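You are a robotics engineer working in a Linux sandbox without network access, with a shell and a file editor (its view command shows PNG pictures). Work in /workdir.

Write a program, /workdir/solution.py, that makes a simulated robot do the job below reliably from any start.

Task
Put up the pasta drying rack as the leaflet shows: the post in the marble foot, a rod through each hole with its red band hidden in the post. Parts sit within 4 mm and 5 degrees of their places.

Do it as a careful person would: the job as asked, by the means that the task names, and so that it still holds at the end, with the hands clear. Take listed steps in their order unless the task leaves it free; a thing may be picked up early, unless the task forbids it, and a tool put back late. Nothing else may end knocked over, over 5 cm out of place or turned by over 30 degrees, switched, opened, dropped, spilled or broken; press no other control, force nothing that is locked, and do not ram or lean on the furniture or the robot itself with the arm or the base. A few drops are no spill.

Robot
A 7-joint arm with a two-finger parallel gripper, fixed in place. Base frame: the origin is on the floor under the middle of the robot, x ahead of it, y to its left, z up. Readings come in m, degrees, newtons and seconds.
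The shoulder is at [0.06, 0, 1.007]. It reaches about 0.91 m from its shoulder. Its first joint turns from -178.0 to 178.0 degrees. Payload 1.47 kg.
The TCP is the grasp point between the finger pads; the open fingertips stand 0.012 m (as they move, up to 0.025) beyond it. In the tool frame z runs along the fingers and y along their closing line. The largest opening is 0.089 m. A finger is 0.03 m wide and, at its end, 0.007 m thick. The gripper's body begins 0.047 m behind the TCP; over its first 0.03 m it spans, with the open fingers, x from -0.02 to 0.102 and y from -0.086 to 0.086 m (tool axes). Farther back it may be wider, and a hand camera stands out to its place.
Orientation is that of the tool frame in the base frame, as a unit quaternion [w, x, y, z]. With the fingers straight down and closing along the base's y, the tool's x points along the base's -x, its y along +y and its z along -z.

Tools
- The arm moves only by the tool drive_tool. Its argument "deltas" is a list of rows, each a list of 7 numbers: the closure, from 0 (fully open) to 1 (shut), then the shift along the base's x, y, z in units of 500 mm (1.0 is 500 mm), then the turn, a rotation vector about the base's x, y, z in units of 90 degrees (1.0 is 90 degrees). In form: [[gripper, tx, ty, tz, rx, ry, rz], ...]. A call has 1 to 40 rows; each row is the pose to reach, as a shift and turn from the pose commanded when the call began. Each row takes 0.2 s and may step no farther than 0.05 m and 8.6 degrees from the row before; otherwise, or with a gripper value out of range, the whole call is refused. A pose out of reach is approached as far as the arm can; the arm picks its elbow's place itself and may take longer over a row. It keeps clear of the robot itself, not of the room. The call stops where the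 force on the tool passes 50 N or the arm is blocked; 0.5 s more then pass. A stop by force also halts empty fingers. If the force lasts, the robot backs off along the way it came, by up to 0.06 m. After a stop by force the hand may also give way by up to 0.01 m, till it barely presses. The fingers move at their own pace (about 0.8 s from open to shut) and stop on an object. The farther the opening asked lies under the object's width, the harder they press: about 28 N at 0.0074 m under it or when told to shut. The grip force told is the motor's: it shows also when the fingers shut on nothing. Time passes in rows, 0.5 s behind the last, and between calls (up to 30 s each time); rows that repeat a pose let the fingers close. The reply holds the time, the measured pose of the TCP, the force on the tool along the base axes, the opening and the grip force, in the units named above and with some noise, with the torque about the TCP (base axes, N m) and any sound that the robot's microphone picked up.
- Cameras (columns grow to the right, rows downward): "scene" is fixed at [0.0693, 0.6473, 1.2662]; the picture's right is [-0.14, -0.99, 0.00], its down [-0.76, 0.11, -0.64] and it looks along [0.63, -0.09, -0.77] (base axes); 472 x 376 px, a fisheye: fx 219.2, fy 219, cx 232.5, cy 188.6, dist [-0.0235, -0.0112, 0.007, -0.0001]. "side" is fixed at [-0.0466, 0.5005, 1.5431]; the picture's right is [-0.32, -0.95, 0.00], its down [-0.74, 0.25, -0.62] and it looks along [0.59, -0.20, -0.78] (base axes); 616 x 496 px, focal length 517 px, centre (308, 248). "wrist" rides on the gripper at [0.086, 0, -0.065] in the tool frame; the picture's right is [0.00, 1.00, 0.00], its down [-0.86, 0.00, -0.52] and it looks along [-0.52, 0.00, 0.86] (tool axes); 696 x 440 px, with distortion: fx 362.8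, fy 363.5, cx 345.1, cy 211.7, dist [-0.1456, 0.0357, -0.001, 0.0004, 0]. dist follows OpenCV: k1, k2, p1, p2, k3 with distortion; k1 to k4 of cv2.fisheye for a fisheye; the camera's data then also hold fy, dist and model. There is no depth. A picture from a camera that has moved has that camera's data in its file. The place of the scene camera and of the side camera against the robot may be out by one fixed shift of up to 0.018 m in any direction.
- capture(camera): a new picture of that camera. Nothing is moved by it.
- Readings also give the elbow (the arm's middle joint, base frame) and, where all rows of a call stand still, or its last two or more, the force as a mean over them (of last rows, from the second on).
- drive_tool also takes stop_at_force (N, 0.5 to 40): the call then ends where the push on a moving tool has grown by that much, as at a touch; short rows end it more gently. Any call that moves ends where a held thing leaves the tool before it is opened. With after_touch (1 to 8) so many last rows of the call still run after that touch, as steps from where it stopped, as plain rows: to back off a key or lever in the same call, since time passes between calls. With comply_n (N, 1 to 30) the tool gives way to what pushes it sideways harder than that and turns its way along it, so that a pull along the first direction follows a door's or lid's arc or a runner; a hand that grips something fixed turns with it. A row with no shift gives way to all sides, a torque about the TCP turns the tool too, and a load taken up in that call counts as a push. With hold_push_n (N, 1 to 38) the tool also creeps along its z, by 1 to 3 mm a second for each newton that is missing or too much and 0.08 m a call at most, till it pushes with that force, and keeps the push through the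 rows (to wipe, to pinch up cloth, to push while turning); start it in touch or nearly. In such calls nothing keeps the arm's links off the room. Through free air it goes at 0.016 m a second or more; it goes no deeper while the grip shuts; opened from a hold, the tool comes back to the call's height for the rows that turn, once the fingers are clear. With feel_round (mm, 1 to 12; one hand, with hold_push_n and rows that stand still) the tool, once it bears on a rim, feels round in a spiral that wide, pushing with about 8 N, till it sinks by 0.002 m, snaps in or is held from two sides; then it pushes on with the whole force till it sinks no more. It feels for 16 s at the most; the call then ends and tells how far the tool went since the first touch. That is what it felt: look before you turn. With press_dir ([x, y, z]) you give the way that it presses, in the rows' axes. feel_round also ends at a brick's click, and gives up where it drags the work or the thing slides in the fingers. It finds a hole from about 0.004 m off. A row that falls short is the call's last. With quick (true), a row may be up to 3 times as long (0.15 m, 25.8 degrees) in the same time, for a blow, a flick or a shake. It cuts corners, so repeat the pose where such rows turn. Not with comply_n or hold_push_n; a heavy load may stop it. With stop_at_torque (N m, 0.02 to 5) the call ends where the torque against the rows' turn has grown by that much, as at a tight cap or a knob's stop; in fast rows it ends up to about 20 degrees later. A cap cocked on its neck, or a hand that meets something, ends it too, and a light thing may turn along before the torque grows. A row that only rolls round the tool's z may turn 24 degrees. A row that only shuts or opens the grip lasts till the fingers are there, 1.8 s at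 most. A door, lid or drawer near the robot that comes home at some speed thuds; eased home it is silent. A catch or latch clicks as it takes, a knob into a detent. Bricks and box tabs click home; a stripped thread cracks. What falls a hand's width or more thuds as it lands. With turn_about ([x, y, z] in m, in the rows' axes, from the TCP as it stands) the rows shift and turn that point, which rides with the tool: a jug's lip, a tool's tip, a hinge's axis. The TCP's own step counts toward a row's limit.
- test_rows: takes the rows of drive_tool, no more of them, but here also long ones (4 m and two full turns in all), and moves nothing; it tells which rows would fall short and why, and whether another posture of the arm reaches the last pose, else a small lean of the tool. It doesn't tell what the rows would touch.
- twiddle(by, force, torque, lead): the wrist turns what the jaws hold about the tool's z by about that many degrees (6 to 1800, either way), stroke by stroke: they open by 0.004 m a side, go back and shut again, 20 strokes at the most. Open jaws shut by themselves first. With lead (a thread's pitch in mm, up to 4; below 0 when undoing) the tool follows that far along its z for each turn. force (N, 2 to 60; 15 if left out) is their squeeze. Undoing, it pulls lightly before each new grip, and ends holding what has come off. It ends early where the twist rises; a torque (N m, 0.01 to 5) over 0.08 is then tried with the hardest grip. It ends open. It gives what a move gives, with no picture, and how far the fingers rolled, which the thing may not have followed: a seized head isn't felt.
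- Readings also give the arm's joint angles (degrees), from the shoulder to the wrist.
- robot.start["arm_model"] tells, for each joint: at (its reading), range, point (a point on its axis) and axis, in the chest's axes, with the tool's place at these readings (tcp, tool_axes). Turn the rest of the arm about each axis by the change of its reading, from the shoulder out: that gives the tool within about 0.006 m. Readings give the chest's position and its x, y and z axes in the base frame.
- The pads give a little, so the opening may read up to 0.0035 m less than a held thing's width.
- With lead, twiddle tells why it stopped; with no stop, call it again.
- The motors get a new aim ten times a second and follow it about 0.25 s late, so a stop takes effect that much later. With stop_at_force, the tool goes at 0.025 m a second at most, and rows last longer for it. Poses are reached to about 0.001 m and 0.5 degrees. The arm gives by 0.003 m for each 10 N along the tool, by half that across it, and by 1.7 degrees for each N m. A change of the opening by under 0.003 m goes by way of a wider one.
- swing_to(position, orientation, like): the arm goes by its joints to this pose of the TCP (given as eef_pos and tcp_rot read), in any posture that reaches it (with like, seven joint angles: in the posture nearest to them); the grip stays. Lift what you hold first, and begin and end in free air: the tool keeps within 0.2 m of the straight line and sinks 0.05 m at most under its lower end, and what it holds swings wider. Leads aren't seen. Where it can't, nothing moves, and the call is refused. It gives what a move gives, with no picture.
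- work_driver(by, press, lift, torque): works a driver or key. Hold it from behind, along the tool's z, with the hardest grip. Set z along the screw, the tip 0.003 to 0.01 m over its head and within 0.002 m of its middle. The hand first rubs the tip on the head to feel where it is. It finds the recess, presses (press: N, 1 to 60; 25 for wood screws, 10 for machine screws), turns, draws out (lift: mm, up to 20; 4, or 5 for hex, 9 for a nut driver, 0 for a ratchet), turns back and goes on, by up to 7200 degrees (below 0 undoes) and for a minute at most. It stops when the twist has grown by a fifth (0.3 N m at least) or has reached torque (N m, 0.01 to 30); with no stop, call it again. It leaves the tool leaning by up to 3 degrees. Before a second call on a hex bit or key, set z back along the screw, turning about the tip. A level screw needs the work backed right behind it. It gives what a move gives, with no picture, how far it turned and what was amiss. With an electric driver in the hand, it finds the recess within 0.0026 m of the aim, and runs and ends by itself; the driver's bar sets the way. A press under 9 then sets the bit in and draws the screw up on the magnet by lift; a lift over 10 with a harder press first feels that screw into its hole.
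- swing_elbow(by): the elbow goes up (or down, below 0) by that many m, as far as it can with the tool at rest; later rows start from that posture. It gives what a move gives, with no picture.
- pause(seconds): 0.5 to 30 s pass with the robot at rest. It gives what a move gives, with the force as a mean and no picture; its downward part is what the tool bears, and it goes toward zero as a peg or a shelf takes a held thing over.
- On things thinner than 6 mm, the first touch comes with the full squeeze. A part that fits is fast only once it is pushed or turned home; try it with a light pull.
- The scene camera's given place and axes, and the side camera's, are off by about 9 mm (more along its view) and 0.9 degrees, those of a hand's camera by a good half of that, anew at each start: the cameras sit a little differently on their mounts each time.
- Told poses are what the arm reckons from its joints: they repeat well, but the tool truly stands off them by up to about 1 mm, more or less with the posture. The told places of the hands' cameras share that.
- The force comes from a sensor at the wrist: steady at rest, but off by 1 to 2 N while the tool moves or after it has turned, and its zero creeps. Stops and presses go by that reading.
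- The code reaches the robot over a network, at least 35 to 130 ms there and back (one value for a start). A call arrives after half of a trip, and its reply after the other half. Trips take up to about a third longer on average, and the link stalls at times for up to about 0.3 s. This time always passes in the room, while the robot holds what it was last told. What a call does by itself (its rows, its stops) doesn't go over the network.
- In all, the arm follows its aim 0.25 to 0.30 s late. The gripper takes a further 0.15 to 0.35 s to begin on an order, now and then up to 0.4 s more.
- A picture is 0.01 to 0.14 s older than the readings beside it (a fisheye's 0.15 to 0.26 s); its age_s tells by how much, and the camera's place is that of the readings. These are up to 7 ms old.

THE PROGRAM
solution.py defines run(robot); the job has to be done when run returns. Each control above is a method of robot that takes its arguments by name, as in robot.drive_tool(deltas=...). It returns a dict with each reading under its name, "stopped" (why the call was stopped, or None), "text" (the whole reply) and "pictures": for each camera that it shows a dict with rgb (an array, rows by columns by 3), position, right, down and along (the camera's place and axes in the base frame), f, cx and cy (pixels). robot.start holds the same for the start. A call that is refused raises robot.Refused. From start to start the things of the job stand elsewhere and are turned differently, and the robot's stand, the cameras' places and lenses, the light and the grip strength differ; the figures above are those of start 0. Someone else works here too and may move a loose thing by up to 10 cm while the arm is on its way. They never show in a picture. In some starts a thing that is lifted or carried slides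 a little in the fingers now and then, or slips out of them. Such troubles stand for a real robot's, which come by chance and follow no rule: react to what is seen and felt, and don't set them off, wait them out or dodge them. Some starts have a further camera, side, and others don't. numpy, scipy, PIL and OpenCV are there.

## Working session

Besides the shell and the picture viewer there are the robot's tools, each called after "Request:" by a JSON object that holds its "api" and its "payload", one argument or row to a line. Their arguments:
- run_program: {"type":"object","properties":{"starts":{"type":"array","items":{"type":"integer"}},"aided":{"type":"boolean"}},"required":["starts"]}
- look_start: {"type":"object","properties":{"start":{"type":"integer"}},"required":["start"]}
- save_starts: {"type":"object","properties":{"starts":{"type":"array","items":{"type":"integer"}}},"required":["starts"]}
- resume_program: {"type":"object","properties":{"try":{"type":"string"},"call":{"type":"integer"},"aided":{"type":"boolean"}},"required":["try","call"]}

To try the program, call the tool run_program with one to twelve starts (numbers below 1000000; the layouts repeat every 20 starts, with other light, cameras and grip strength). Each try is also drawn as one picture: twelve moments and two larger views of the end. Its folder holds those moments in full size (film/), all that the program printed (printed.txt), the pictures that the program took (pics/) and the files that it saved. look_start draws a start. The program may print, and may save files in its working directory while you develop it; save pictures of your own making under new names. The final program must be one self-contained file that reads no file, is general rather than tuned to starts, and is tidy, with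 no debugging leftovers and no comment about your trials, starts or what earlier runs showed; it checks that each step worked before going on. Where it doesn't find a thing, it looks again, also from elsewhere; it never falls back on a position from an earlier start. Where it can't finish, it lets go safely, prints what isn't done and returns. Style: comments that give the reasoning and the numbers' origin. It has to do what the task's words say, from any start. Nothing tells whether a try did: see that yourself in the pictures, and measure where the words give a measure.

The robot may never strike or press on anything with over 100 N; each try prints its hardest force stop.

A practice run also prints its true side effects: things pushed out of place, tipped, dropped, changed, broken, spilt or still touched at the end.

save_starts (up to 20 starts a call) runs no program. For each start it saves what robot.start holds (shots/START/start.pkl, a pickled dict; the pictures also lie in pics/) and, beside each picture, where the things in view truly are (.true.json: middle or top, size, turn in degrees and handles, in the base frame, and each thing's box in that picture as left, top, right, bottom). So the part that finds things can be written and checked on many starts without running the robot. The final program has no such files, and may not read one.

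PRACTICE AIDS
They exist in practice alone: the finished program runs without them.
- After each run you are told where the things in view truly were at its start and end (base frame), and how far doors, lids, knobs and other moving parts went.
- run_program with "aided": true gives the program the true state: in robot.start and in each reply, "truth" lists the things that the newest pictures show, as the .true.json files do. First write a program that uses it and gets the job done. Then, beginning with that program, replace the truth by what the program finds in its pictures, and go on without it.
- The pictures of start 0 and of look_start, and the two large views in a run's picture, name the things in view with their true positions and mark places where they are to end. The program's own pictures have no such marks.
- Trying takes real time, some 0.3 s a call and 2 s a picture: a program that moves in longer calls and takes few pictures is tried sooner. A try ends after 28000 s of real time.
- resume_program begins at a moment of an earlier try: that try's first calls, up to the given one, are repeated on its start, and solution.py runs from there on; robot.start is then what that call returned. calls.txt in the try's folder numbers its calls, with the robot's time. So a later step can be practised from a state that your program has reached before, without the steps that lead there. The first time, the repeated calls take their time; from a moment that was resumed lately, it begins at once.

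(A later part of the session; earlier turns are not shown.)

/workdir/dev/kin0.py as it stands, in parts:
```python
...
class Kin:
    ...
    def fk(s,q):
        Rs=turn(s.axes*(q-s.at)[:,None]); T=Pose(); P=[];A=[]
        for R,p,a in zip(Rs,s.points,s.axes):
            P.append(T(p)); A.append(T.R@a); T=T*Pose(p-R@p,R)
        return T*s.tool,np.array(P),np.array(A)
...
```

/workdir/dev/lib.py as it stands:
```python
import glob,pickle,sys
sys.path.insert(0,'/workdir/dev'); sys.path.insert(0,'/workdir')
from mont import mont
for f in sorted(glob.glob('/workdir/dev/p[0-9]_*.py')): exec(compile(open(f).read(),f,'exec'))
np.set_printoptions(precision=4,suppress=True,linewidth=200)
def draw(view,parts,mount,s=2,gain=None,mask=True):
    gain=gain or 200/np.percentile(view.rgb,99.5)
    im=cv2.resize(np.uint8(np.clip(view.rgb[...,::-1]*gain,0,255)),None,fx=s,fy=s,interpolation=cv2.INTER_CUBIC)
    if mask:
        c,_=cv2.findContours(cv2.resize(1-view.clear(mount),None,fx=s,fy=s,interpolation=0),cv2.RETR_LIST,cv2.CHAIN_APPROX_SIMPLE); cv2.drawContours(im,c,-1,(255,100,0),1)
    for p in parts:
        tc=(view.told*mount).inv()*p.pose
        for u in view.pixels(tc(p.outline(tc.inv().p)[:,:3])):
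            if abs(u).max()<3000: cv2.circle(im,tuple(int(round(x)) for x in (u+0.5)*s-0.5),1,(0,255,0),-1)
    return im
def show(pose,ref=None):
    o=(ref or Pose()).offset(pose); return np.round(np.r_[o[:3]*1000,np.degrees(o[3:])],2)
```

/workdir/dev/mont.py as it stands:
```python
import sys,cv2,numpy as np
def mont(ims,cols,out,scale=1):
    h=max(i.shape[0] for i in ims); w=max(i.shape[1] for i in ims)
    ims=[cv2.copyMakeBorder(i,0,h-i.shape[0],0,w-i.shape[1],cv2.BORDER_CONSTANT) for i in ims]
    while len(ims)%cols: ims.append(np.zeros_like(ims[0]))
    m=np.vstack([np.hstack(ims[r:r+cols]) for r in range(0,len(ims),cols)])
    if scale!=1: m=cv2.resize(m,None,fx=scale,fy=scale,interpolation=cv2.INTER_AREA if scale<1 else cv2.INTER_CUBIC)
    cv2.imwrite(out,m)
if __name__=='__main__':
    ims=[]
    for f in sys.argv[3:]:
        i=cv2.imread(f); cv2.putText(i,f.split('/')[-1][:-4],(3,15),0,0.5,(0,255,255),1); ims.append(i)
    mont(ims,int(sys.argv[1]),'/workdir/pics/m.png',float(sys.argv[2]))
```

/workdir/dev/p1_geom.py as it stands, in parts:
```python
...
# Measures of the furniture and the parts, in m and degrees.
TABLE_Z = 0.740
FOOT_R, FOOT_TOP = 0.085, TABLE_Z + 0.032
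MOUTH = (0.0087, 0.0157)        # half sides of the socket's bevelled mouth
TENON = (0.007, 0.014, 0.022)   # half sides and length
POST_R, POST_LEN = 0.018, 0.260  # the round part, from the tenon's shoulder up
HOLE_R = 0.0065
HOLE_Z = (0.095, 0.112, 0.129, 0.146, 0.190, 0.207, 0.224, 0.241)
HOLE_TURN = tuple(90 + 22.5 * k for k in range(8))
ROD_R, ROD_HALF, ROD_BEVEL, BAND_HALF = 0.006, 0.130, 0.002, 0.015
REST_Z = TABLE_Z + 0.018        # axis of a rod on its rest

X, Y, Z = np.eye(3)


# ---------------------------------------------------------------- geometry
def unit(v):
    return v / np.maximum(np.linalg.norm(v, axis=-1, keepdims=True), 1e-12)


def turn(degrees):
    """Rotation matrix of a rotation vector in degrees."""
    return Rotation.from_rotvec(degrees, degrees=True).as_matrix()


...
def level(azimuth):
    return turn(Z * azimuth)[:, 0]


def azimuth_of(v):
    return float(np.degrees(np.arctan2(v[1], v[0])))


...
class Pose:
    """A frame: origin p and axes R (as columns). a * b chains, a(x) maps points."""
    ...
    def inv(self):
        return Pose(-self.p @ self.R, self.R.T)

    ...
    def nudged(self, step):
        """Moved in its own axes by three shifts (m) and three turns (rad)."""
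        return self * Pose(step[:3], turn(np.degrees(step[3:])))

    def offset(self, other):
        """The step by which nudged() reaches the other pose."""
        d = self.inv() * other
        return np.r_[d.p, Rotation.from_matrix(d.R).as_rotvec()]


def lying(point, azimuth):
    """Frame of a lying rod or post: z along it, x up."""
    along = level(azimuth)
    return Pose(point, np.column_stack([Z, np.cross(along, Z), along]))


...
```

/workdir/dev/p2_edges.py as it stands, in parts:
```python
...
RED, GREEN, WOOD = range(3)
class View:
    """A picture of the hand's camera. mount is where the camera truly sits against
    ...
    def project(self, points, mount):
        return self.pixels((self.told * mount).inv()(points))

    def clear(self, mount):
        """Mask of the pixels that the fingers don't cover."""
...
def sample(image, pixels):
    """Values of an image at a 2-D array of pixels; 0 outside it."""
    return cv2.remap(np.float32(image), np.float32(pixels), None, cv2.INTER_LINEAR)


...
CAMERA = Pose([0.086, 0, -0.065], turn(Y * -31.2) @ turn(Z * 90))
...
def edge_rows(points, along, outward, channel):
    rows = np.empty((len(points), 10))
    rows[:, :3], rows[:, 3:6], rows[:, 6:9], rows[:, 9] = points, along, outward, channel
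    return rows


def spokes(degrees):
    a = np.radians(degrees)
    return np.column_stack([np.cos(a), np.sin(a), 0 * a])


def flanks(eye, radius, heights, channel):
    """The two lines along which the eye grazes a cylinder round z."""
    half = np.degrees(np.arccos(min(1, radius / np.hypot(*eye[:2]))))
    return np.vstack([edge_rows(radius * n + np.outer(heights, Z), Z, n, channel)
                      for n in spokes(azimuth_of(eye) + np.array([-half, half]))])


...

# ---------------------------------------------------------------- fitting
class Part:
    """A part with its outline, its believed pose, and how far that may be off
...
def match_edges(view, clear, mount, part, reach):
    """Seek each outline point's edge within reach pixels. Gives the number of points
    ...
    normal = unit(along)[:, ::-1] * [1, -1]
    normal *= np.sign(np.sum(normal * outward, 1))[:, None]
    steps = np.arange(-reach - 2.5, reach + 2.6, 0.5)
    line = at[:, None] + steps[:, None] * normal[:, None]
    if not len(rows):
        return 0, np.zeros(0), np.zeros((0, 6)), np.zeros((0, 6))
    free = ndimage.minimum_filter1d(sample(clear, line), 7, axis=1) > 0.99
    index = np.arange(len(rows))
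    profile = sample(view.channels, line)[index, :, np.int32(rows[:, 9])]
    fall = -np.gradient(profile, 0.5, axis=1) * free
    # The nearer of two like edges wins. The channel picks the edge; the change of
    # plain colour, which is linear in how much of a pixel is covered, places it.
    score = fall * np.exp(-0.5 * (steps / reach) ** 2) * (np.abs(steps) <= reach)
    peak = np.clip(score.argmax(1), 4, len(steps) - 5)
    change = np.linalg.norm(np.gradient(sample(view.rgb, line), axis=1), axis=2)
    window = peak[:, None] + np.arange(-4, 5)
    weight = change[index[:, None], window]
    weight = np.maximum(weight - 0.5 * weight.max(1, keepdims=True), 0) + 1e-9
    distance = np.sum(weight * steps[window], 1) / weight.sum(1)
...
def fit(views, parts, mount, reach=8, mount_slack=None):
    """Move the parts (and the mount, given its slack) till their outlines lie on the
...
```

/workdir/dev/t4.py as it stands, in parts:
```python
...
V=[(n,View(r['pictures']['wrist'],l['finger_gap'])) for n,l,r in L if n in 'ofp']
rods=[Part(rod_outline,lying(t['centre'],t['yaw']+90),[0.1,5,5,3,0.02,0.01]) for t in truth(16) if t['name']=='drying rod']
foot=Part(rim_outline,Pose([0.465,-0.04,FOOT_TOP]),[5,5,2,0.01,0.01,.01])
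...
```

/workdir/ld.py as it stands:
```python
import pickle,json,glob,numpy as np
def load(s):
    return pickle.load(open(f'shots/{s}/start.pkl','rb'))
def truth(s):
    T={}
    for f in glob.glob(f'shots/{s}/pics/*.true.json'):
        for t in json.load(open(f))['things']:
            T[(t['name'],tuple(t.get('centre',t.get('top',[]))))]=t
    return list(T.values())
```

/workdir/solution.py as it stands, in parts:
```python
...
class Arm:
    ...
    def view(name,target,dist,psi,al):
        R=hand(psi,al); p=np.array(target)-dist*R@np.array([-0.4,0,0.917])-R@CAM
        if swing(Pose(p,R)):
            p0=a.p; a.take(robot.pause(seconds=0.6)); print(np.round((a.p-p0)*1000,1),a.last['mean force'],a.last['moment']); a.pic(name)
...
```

View /workdir/pics/m.png

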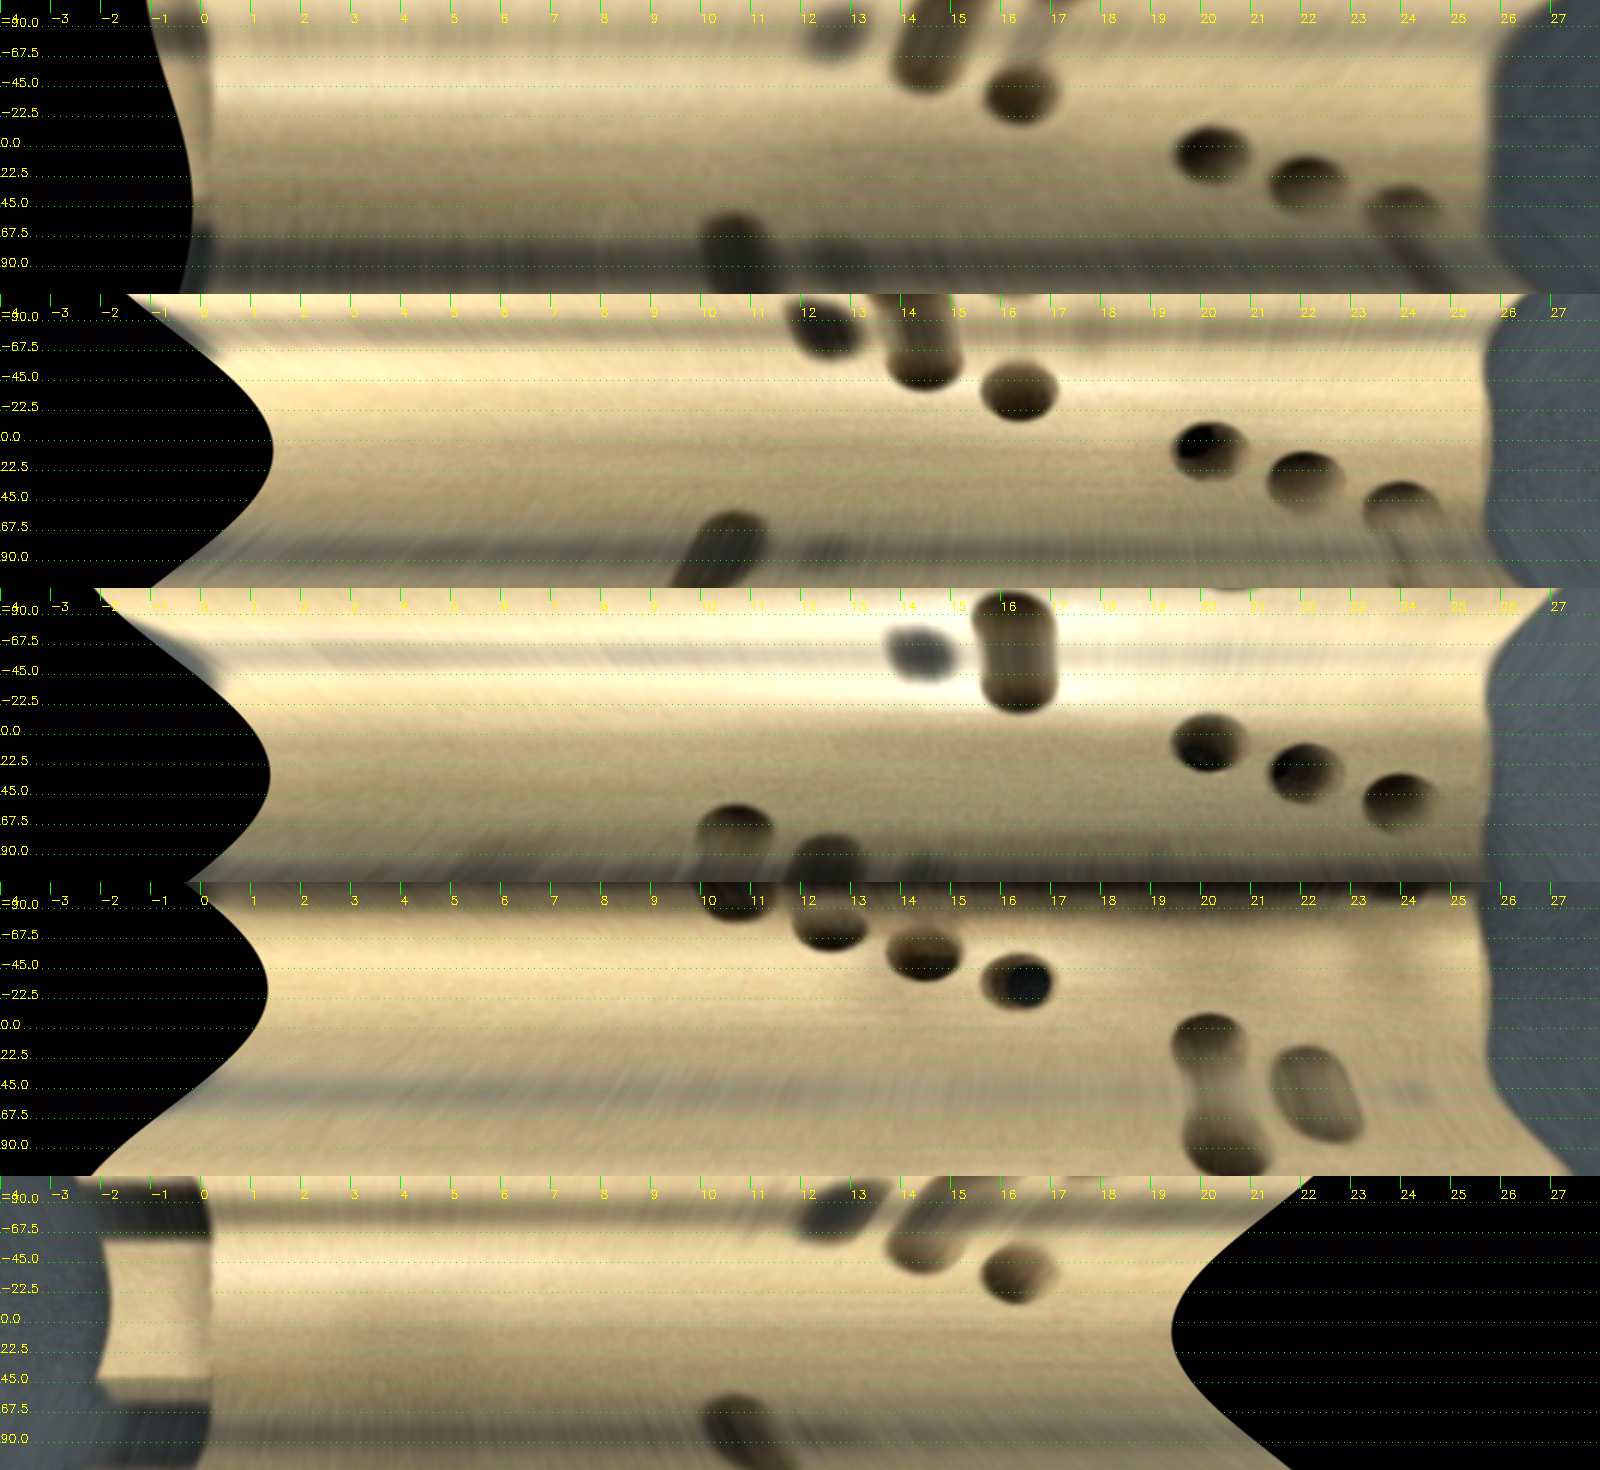

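View /workdir/pics/z.png

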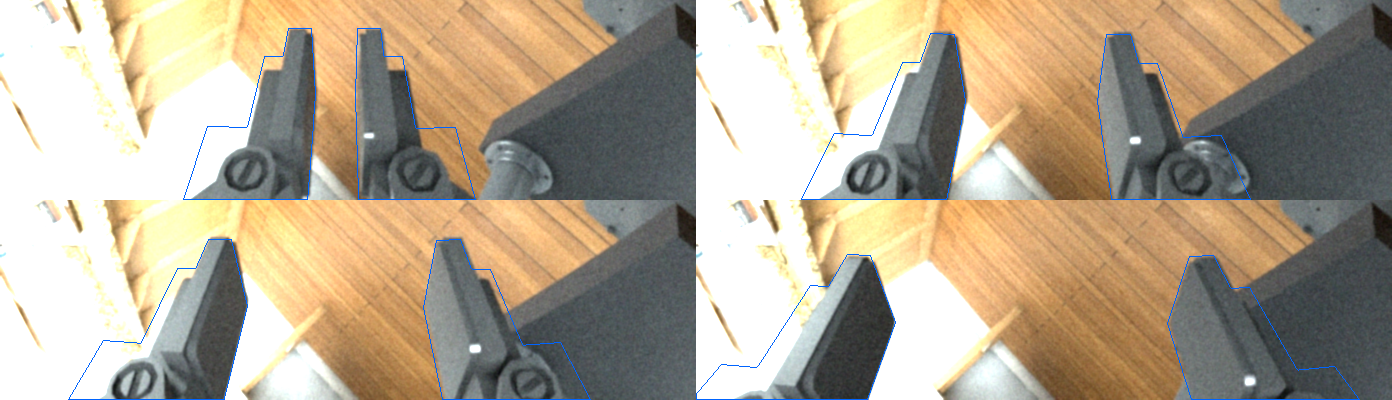

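```bash
cd /workdir
python3 - <<'E'
s=open('dev/p1_geom.py').read()
a=s.index('TABLE_Z ='); b=s.index('X, Y, Z =')
s=s[:a]+'''TABLE_Z = 0.740
FOOT_R, FOOT_TOP = 0.085, TABLE_Z + 0.032
MOUTH = (0.0083, 0.0153)        # half sides of the socket's bevelled mouth
TENON = (0.007, 0.014)          # half sides of the post's tenon
TENON_LEN = 0.024
POST_R, POST_LEN = 0.018, 0.258  # the round part, from the tenon's shoulder up
HOLE_MOUTH = (0.0069, 0.0077)   # half width and half height of a hole's bevelled mouth
HOLE_Z = 0.105 + 0.019 * np.arange(8)
HOLE_TURN = 22.5 * (np.arange(8) - 4)
ROD_R, ROD_HALF, BAND_HALF = 0.006, 0.130, 0.016
BEVEL = 0.002                   # on the rods' ends, the post's top and the foot's rim
REST_Z = TABLE_Z + 0.018        # axis of a rod on its rest

'''+s[b:]
open('dev/p1_geom.py','w').write(s)
s=open('dev/p2_edges.py').read()
a=s.index('def flanks'); b=s.index('# ---------------------------------------------------------------- fitting')
s=s[:a]+'''def flanks(eye, radius, heights):
    """The two lines along which the eye grazes a wooden cylinder round z."""
    half = np.degrees(np.arccos(min(1, radius / np.hypot(*eye[:2]))))
    return np.vstack([edge_rows(radius * n + np.outer(heights, Z), Z, n, WOOD)
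                      for n in spokes(azimuth_of(eye) + np.array([-half, half]))])


def ring(eye, radius, height, outward, channel):
    """The middle of the half circle round z that faces the eye."""
    n = spokes(azimuth_of(eye) + np.linspace(-40, 40, 7))
    return edge_rows(radius * n + height * Z, np.cross(Z, n), outward * Z, channel)


def end_outline(eye, radius, height):
    """Which rim bounds a bevelled end depends on how steeply the eye looks along it."""
    out = np.sign(height)
    steep = (eye[2] - height) * out / np.hypot(*eye[:2])
    if abs(steep) < 1:
        radius -= BEVEL
    else:
        height -= out * BEVEL
    return ring(-np.sign(steep) * eye, radius, height, out, WOOD)


def rod_outline(eye):
    bare = np.linspace(BAND_HALF + 0.005, ROD_HALF - 0.006, 12)
    return np.vstack([flanks(eye, ROD_R, np.r_[-bare, bare]),
                      *(ring(eye, ROD_R, s * BAND_HALF, -s, GREEN) for s in (-1, 1)),
                      *(end_outline(eye, ROD_R, s * ROD_HALF) for s in (-1, 1))])


def foot_outline(eye):
    """The far rim, which stands against the table, and the socket's mouth."""
    n = spokes(np.arange(0, 360, 6))
    n = n[n @ eye < FOOT_R - 0.005]
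    rows = [edge_rows(FOOT_R * n - BEVEL * Z, np.cross(Z, n), n, GREEN)]
    for out, along, a, b in ((X, Y, *MOUTH), (Y, X, *MOUTH[::-1])):
        line = np.outer(np.linspace(-0.8, 0.8, int(b / 0.001)) * b, along)
        rows += [edge_rows(s * a * out + line, along, -s * out, GREEN) for s in (-1, 1)]
    return np.vstack(rows)


def hole_outline(eye, k):
    """Rim of hole k on the side that faces the eye, where it isn't seen too flat."""
    axis = level(HOLE_TURN[k])
    axis = axis * np.sign(axis @ eye)
    spoke = spokes(np.arange(0, 360, 20))[:, :2] * HOLE_MOUTH
    across = spoke @ [np.cross(Z, axis), Z]
    points = across + HOLE_Z[k] * Z + np.outer(np.sqrt(POST_R ** 2 - spoke[:, 0] ** 2), axis)
    normal = unit(points * [1, 1, 0])
    along = unit(np.cross(normal, across))
    rows = edge_rows(points, along, np.cross(normal, along), WOOD)
    return rows[np.sum(normal * unit(eye - points), 1) > 0.4]


def tenon_outline(eye):
    """Edges of the tenon's lower half between a face that shows and one that doesn't."""
    sides = [(X, TENON[0]), (Y, TENON[1]), (-X, TENON[0]), (-Y, TENON[1])]
    rows = [np.zeros((0, 10))]
    for (n, a), (m, b) in zip(sides, sides[1:] + sides[:1]):
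        if (eye @ n > a) != (eye @ m > b):
            line = np.outer(np.linspace(-0.9, -0.55, 4) * TENON_LEN, Z)
            rows.append(edge_rows(a * n + b * m + line, Z, n + m, WOOD))
        if (eye @ n > a) != (eye[2] < -TENON_LEN):
            line = np.outer(np.linspace(-0.85, 0.85, int(b / 0.0015)) * b, m)
            rows.append(edge_rows(a * n - TENON_LEN * Z + line, m, n - Z, WOOD))
    return np.vstack(rows)


# The fifth hole shows from one side only, so the other seven serve as marks.
MARK_HOLES = [0, 1, 2, 3, 5, 6, 7]


def post_outline(eye):
    rows = flanks(eye, POST_R, np.linspace(0.006, POST_LEN - 0.006, 50))
    for z, angle in zip(HOLE_Z, HOLE_TURN):     # a hole notches the flank
        aside = rows[:, :3] @ level(angle + 90)
        rows = rows[np.hypot(aside, rows[:, 2] - z) > 0.009]
    return np.vstack([rows, end_outline(eye, POST_R, POST_LEN), tenon_outline(eye),
                      *(hole_outline(eye, k) for k in MARK_HOLES)])


'''+s[b:]
s=s.replace('''    profile = sample(view.channels, line)[index, :, np.int32(rows[:, 9])]
    fall = -np.gradient(profile, 0.5, axis=1) * free
''','''    falls = -np.gradient(sample(view.channels, line), 0.5, axis=1)
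    falls[..., WOOD] = np.maximum(falls[..., WOOD], falls[..., RED])
    fall = falls[index, :, np.int32(rows[:, 9])] * free
''')
open('dev/p2_edges.py','w').write(s)
E
cat > dev/t5.py <<'E'
from lib import *
import lib
from ld import *
for s in (0,1,7,12):
    d=load(s); m=d['arm_model']; T=Pose(d['eef_pos'],Rotation.from_matrix(np.transpose(m['tool_axes'])).as_matrix())
    print(show(T.inv()*View(d['pictures']['wrist'],0).told,CAMERA))
ims=[]
for run,s,names,c in (('002_start2',2,('post','post2','post3','post4'),[0.462,-0.345,0.758]),('003_start16',16,('p',),[0.412,-0.395,0.758])):
    L=pickle.load(open(f'runs/{run}/log.pkl','rb'))
    V=[View(r['pictures']['wrist'],l['finger_gap']) for n,l,r in L if n in names]
    m=pickle.load(open('/tmp/m16.pkl','rb')) if s==16 else pickle.load(open('/tmp/m.pkl','rb'))[0]
    P0=lying(np.array(c)+(-0.141+0.024)*X,0)*Pose(R=turn(Z*-11.25))
    for v in V:
        post=Part(post_outline,P0,[1,5,5,3,.3,5]); fit([v],[post],m)
        _,miss,a,_=match_edges(v,v.clear(m),m,Part(tenon_outline,post.pose,[1]*6),3)
        print(show(post.pose,P0),post.seen,round(post.share,2),np.round(miss/np.linalg.norm(a[:,:3],axis=1)*1000,1))
        ims.append(draw(v,[post],m,2))
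mont([ims[3][150:650,400:1000],ims[2][150:650,400:1000],ims[5][100:600,500:1100]],3,'pics/m.png')
E
python3 dev/t5.py
```

```text
[-0.44  0.32 -0.6   0.12 -0.05 -0.  ]
[ 0.35 -0.22 -0.86  0.1  -0.06  0.  ]
[-0.38  0.69 -0.54  0.07  0.05 -0.05]
[ 0.37  0.24 -0.4   0.09 -0.07 -0.01]
[-0.43  0.73  0.74  0.12  0.1  -3.97] 197 0.92 [-0.1 -0.  -0.  -0.1 -0.1 -0.2 -0.1 -0.2  0.   1.   1.1  1.1  1.1  0.2 -0.3 -0.3  0.3  1.1  1.1  1.1  1.1]
[ 0.49  0.78  1.1   0.09  0.21 -3.5 ] 86 0.99 []
[ 0.36  0.75  1.47  0.11  0.06 -0.49] 58 0.86 [-0.  -0.  -0.  -0.  -0.   0.   0.   0.1  0.1  1.2  1.2  1.3  1.3 -0.1  0.   0.   0.   1.1  1.1  1.1  1.1]
[ 0.69  1.29  1.31 -0.08  0.13 -3.2 ] 85 0.89 [ 0.9  1.   1.1  1.1 -0.1 -0.1 -0.1  0.   0.   0.  -0.   0.   0.1  1.1  1.1  1.1  1.1  0.3  0.3  0.4  0.5]
[ 0.95  0.75 -0.28 -0.03  0.07 -3.54] 172 0.98 []
[ 0.62  1.25 -0.11 -0.01  0.11 -3.57] 170 0.92 []
[ 0.77  1.74 -0.02  0.14  0.02 -3.67] 170 0.91 []
[ 0.25  1.14 -0.2  -0.2   0.05 -3.75] 171 0.89 []
[ 0.17  1.31 -0.02 -0.03  0.02 -3.75] 113 0.92 [-0.1 -0.  -0.1 -0.  -0.1 -0.1 -0.  -0.  -0.1  1.   1.1  1.1  1.2  0.  -0.   0.5  0.5  1.1  1.2  1.2  1.2]
[ 0.    0.28 -0.   -0.23  0.   -0.  ] 4 1.0 []
[ 0.98  0.9  -0.33 -0.04  0.07 -2.95] 113 0.93 [ 1.1  1.   1.   1.1 -0.1 -0.1 -0.1  0.   0.  -0.  -0.1  0.   0.   1.   1.1  1.1  1.1  0.1  0.3  0.3  0.4]
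```

View /workdir/pics/m.png

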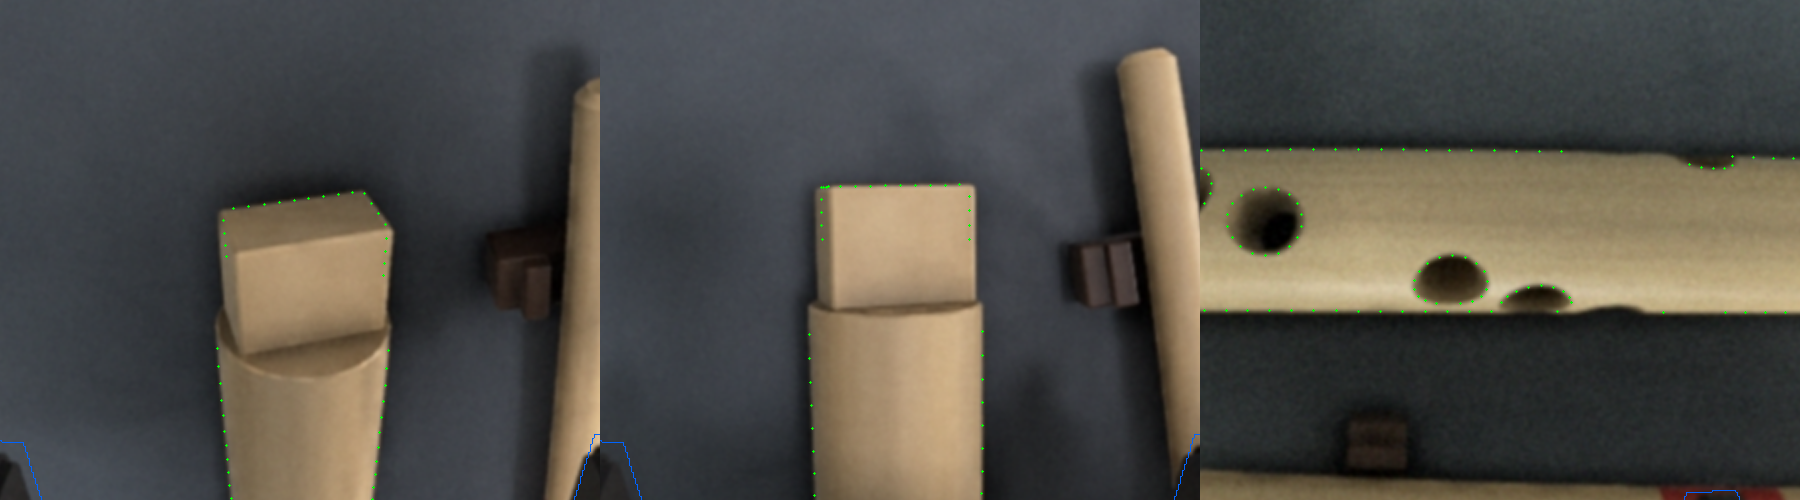

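```bash
cd /workdir; sed -i 's/^TENON = (0.007, 0.014) /TENON = (0.008, 0.015) /; s/^MOUTH = (0.0083, 0.0153)        # half sides of the socket.s bevelled mouth/MOUTH = (0.0084, 0.0154)        # half sides of the socket/' dev/p1_geom.py; python3 dev/t5.py | tail -11 | cut -c1-170; cat > dev/t6.py <<'E'
from kin0 import *
K=Kin(load(16))
L=pickle.load(open('runs/003_start16/log.pkl','rb'))
for n,l,r in L[3:18]:
    q=l['tcp_rot']; T=Pose(l['eef_pos'],Rotation.from_quat([*q[1:],q[0]]).as_matrix())
    v=View(r['pictures']['wrist'],0)
    print(n,show(T.inv()*v.told,CAMERA),show(K.fk(np.array(l['joint angles']))[0].inv()*v.told,CAMERA))
m=pickle.load(open('/tmp/m16.pkl','rb'))
V=[View(r['pictures']['wrist'],0) for n,l,r in L if n=='f']
u,w=np.meshgrid(np.arange(-0.022,0.022,0.0001),np.arange(-0.014,0.014,0.0001))
mont([np.uint8(np.clip(1.5*sample(v.rgb,v.project(np.array([0.4659,-0.0402,FOOT_TOP])+u[...,None]*Y+w[...,None]*X,m)),0,255))[...,::-1] for v in (V[3],V[4],V[6],V[9])],4,'pics/m.png')
E
python3 dev/t6.py
```

```text
[-0.99  0.63  0.89  0.1   0.17 -3.95] 199 0.95 [-0.1 -0.1 -0.1 -0.1 -0.2 -0.2 -0.2 -0.2 -0.2 -0.1 -0.1  0.  -0.  -0.  -0.6 -0.9 -1.2 -0.6 -0.3 -0.1 -0.1 -0.1 -0.1]
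[ 0.49  0.78  1.1   0.09  0.21 -3.5 ] 86 0.99 []
[ 0.31  0.82  1.51  0.18  0.08 -0.62] 60 1.0 [-0.  -0.1 -0.   0.  -0.   0.1  0.1  0.1  0.1  0.1  0.   0.   0.   0.1 -0.1 -0.  -0.  -0.1 -0.3 -0.  -0.1 -0.1 -0.1]
[ 0.48  1.29  2.07 -0.07  0.2  -2.81] 89 0.99 [-0.2 -0.1 -0.  -0.  -0.1 -0.1 -0.1 -0.   0.   0.   0.1  0.1  0.1  0.1 -0.1 -0.2 -0.2 -0.2 -0.2 -0.1 -0.   0.1 -0.1]
[ 0.95  0.75 -0.28 -0.03  0.07 -3.54] 172 0.98 []
[ 0.62  1.25 -0.11 -0.01  0.11 -3.57] 170 0.92 []
[ 0.77  1.74 -0.02  0.14  0.02 -3.67] 170 0.91 []
[ 0.25  1.14 -0.2  -0.2   0.05 -3.75] 171 0.89 []
[-0.19  1.21  0.24 -0.06  0.05 -3.81] 115 0.98 [-0.1 -0.  -0.  -0.   0.  -0.  -0.1  0.  -0.  -0.1 -0.1  0.  -0.   0.  -0.5 -0.3 -0.1 -0.1 -0.2 -0.2 -0.1 -0.1 -0.1]
[ 0.    0.28 -0.   -0.23  0.   -0.  ] 4 1.0 []
[ 0.76  0.85  0.52 -0.04  0.09 -3.06] 115 1.0 [-0.1 -0.2 -0.2 -0.1 -0.1 -0.1 -0.1 -0.  -0.   0.   0.1 -0.   0.1  0.1 -0.2 -0.2 -0.2 -0.3 -0.2 -0.   0.   0.  -0. ]
fing [-0.1  -0.23 -0.51  0.11 -0.05 -0.08] [-0.09 -0.44 -1.18  0.19 -0.   -0.07]
fing [-0.27 -0.21 -0.42  0.05 -0.04  0.02] [ 0.11 -0.31 -0.32  0.1  -0.05 -0.01]
fing [-0.27 -0.21 -0.42  0.04 -0.03  0.02] [ 0.11 -0.31 -0.32  0.1  -0.05 -0.01]
fing [-0.27 -0.21 -0.42  0.04 -0.04  0.02] [ 0.11 -0.31 -0.32  0.1  -0.05 -0.02]
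o [-0.16  0.23 -0.91  0.15  0.07  0.11] [ 0.1   0.28 -0.26  0.02  0.03  0.02]
f [-0.12  0.6  -0.7   0.13  0.07  0.1 ] [-0.53  0.6  -0.14  0.    0.07  0.04]
f [ 0.2   0.53 -0.52  0.17  0.08  0.1 ] [ 0.62  0.72 -0.32  0.13  0.03  0.13]
f [ 0.82 -0.34 -0.69  0.12 -0.08  0.01] [ 1.22  0.2  -0.09  0.12 -0.04  0.14]
f [ 0.09  0.35 -0.15  0.01 -0.    0.07] [ 0.55  0.58 -0.2   0.09  0.07  0.12]
f [-0.28  0.46 -0.37 -0.02 -0.05  0.05] [-0.34  0.75 -0.12 -0.01  0.02  0.07]
f [-0.48 -0.16 -0.51  0.02  0.06  0.06] [-0.81 -0.15 -0.14  0.04  0.07  0.02]
f [-0.35  0.07 -0.5   0.   -0.01 -0.01] [-0.5  -0.62 -0.7  -0.01 -0.08  0.06]
f [-0.34 -0.49 -0.82  0.01 -0.08 -0.05] [-0.12 -0.73 -0.85 -0.01 -0.08  0.05]
f [ 0.28 -0.72 -0.93  0.09 -0.06  0.11] [ 0.07 -0.9  -0.47  0.06  0.02 -0.04]
f [-0.56 -0.06 -0.5   0.01  0.04  0.07] [-0.57 -0.1  -0.82 -0.02 -0.02  0.08]
```

View /workdir/pics/m.png

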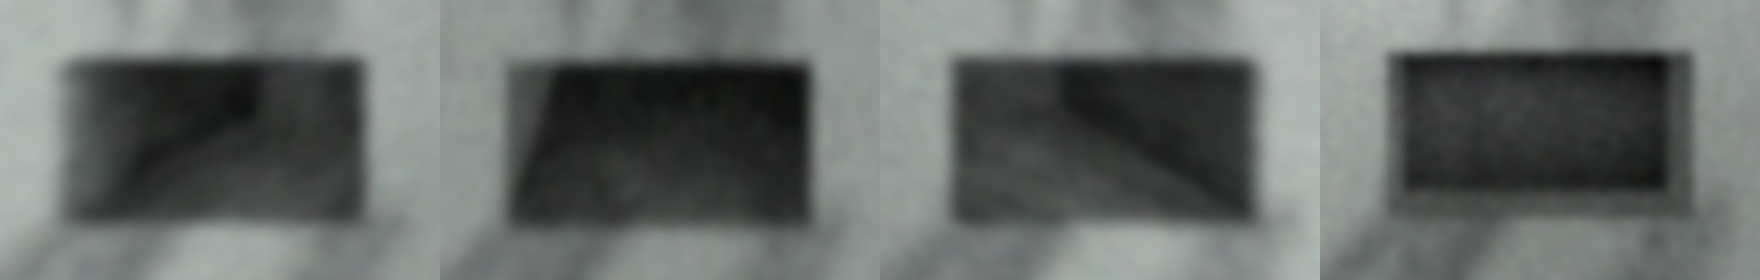

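```bash
cd /workdir
cat > dev/t7.py <<'E'
from lib import *
from ld import truth
L=pickle.load(open('runs/003_start16/log.pkl','rb'))
for wp,wr in ((0,0),(1,1),(1,0),(0,1),(-1,-1)):
    V=[]
    for n,l,r in L:
        if n not in 'ofp': continue
        q=l['tcp_rot']; T=Pose(l['eef_pos'],Rotation.from_quat([*q[1:],q[0]]).as_matrix())
        v=View(r['pictures']['wrist'],l['finger_gap']); v.told=v.told.nudged(v.told.offset(T*CAMERA)*np.repeat([wp,wr],3)); V.append(v)
    V=V[:-2]
    ps=[Part(rod_outline,lying(t['centre'],t['yaw']+90),[0.1,5,5,3,0.02,0.01]) for t in truth(16) if t['name']=='drying rod']
    ps+=[Part(foot_outline,Pose([0.465,-0.04,FOOT_TOP]),[5,5,2,0.01,0.01,5]),Part(post_outline,lying([0.412-.117,-0.395,.758],0)*Pose(R=turn(Z*-15)),[1,5,5,3,.3,5])]
    m=fit(V,ps,Pose(),14,[5,5,5,.6,.6,.6])
    res=[show(fit([v],[Part(p.outline,p.pose,[1e-3]*6) for p in ps],m,5,[1,1,1,.05,.05,.05]),m) for v in V]
    print(wp,wr,show(m),np.std(res,0),np.mean([p.share for p in ps]),[show(p.pose,p.prior) for p in ps[-2:]])
E
time python3 dev/t7.py
```

```text
0 0 [ 2.83 -1.1   4.2   0.35  0.18 -0.07] [0.1914 0.3501 0.451  0.0225 0.0225 0.0235] 0.9345457384202523 [array([ 0.84, -0.12,  0.14,  0.  ,  0.  , -0.03]), array([-0.26,  0.72, -0.04, -0.13,  0.29, -0.54])]
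1 1 [ 2.45 -0.95  3.78  0.51  0.25 -0.03] [0.216  0.2362 0.4844 0.0227 0.0181 0.0368] 0.9471320710592117 [array([ 0.35,  0.04, -0.25,  0.  ,  0.  ,  0.17]), array([-0.2 ,  0.37, -0.14, -0.08,  0.22, -0.31])]
1 0 [ 3.08 -1.24  3.61  0.37  0.16 -0.07] [0.1419 0.279  0.4528 0.0201 0.0213 0.0257] 0.9489835511974418 [array([ 0.41,  0.41, -0.14,  0.  ,  0.  ,  0.15]), array([-0.5 ,  0.05, -0.42, -0.13,  0.28, -0.4 ])]
0 1 [ 2.33 -0.74  4.32  0.51  0.25 -0.02] [0.2735 0.3638 0.5057 0.0264 0.0208 0.0338] 0.9066315115925525 [array([ 0.74, -0.46,  0.04,  0.  ,  0.  ,  0.09]), array([ 0.08,  0.98,  0.12, -0.09,  0.24, -0.34])]
-1 -1 [ 3.   -1.29  4.57  0.19  0.14 -0.14] [0.3194 0.5271 0.6133 0.0268 0.0254 0.0374] 0.8655496444064804 [array([ 1.34, -0.25,  0.49,  0.  ,  0.  , -0.08]), array([ 0.17,  1.33,  0.23, -0.06,  0.15, -0.68])]
real	0m18.414s
user	0m17.828s
sys	0m0.122s
```

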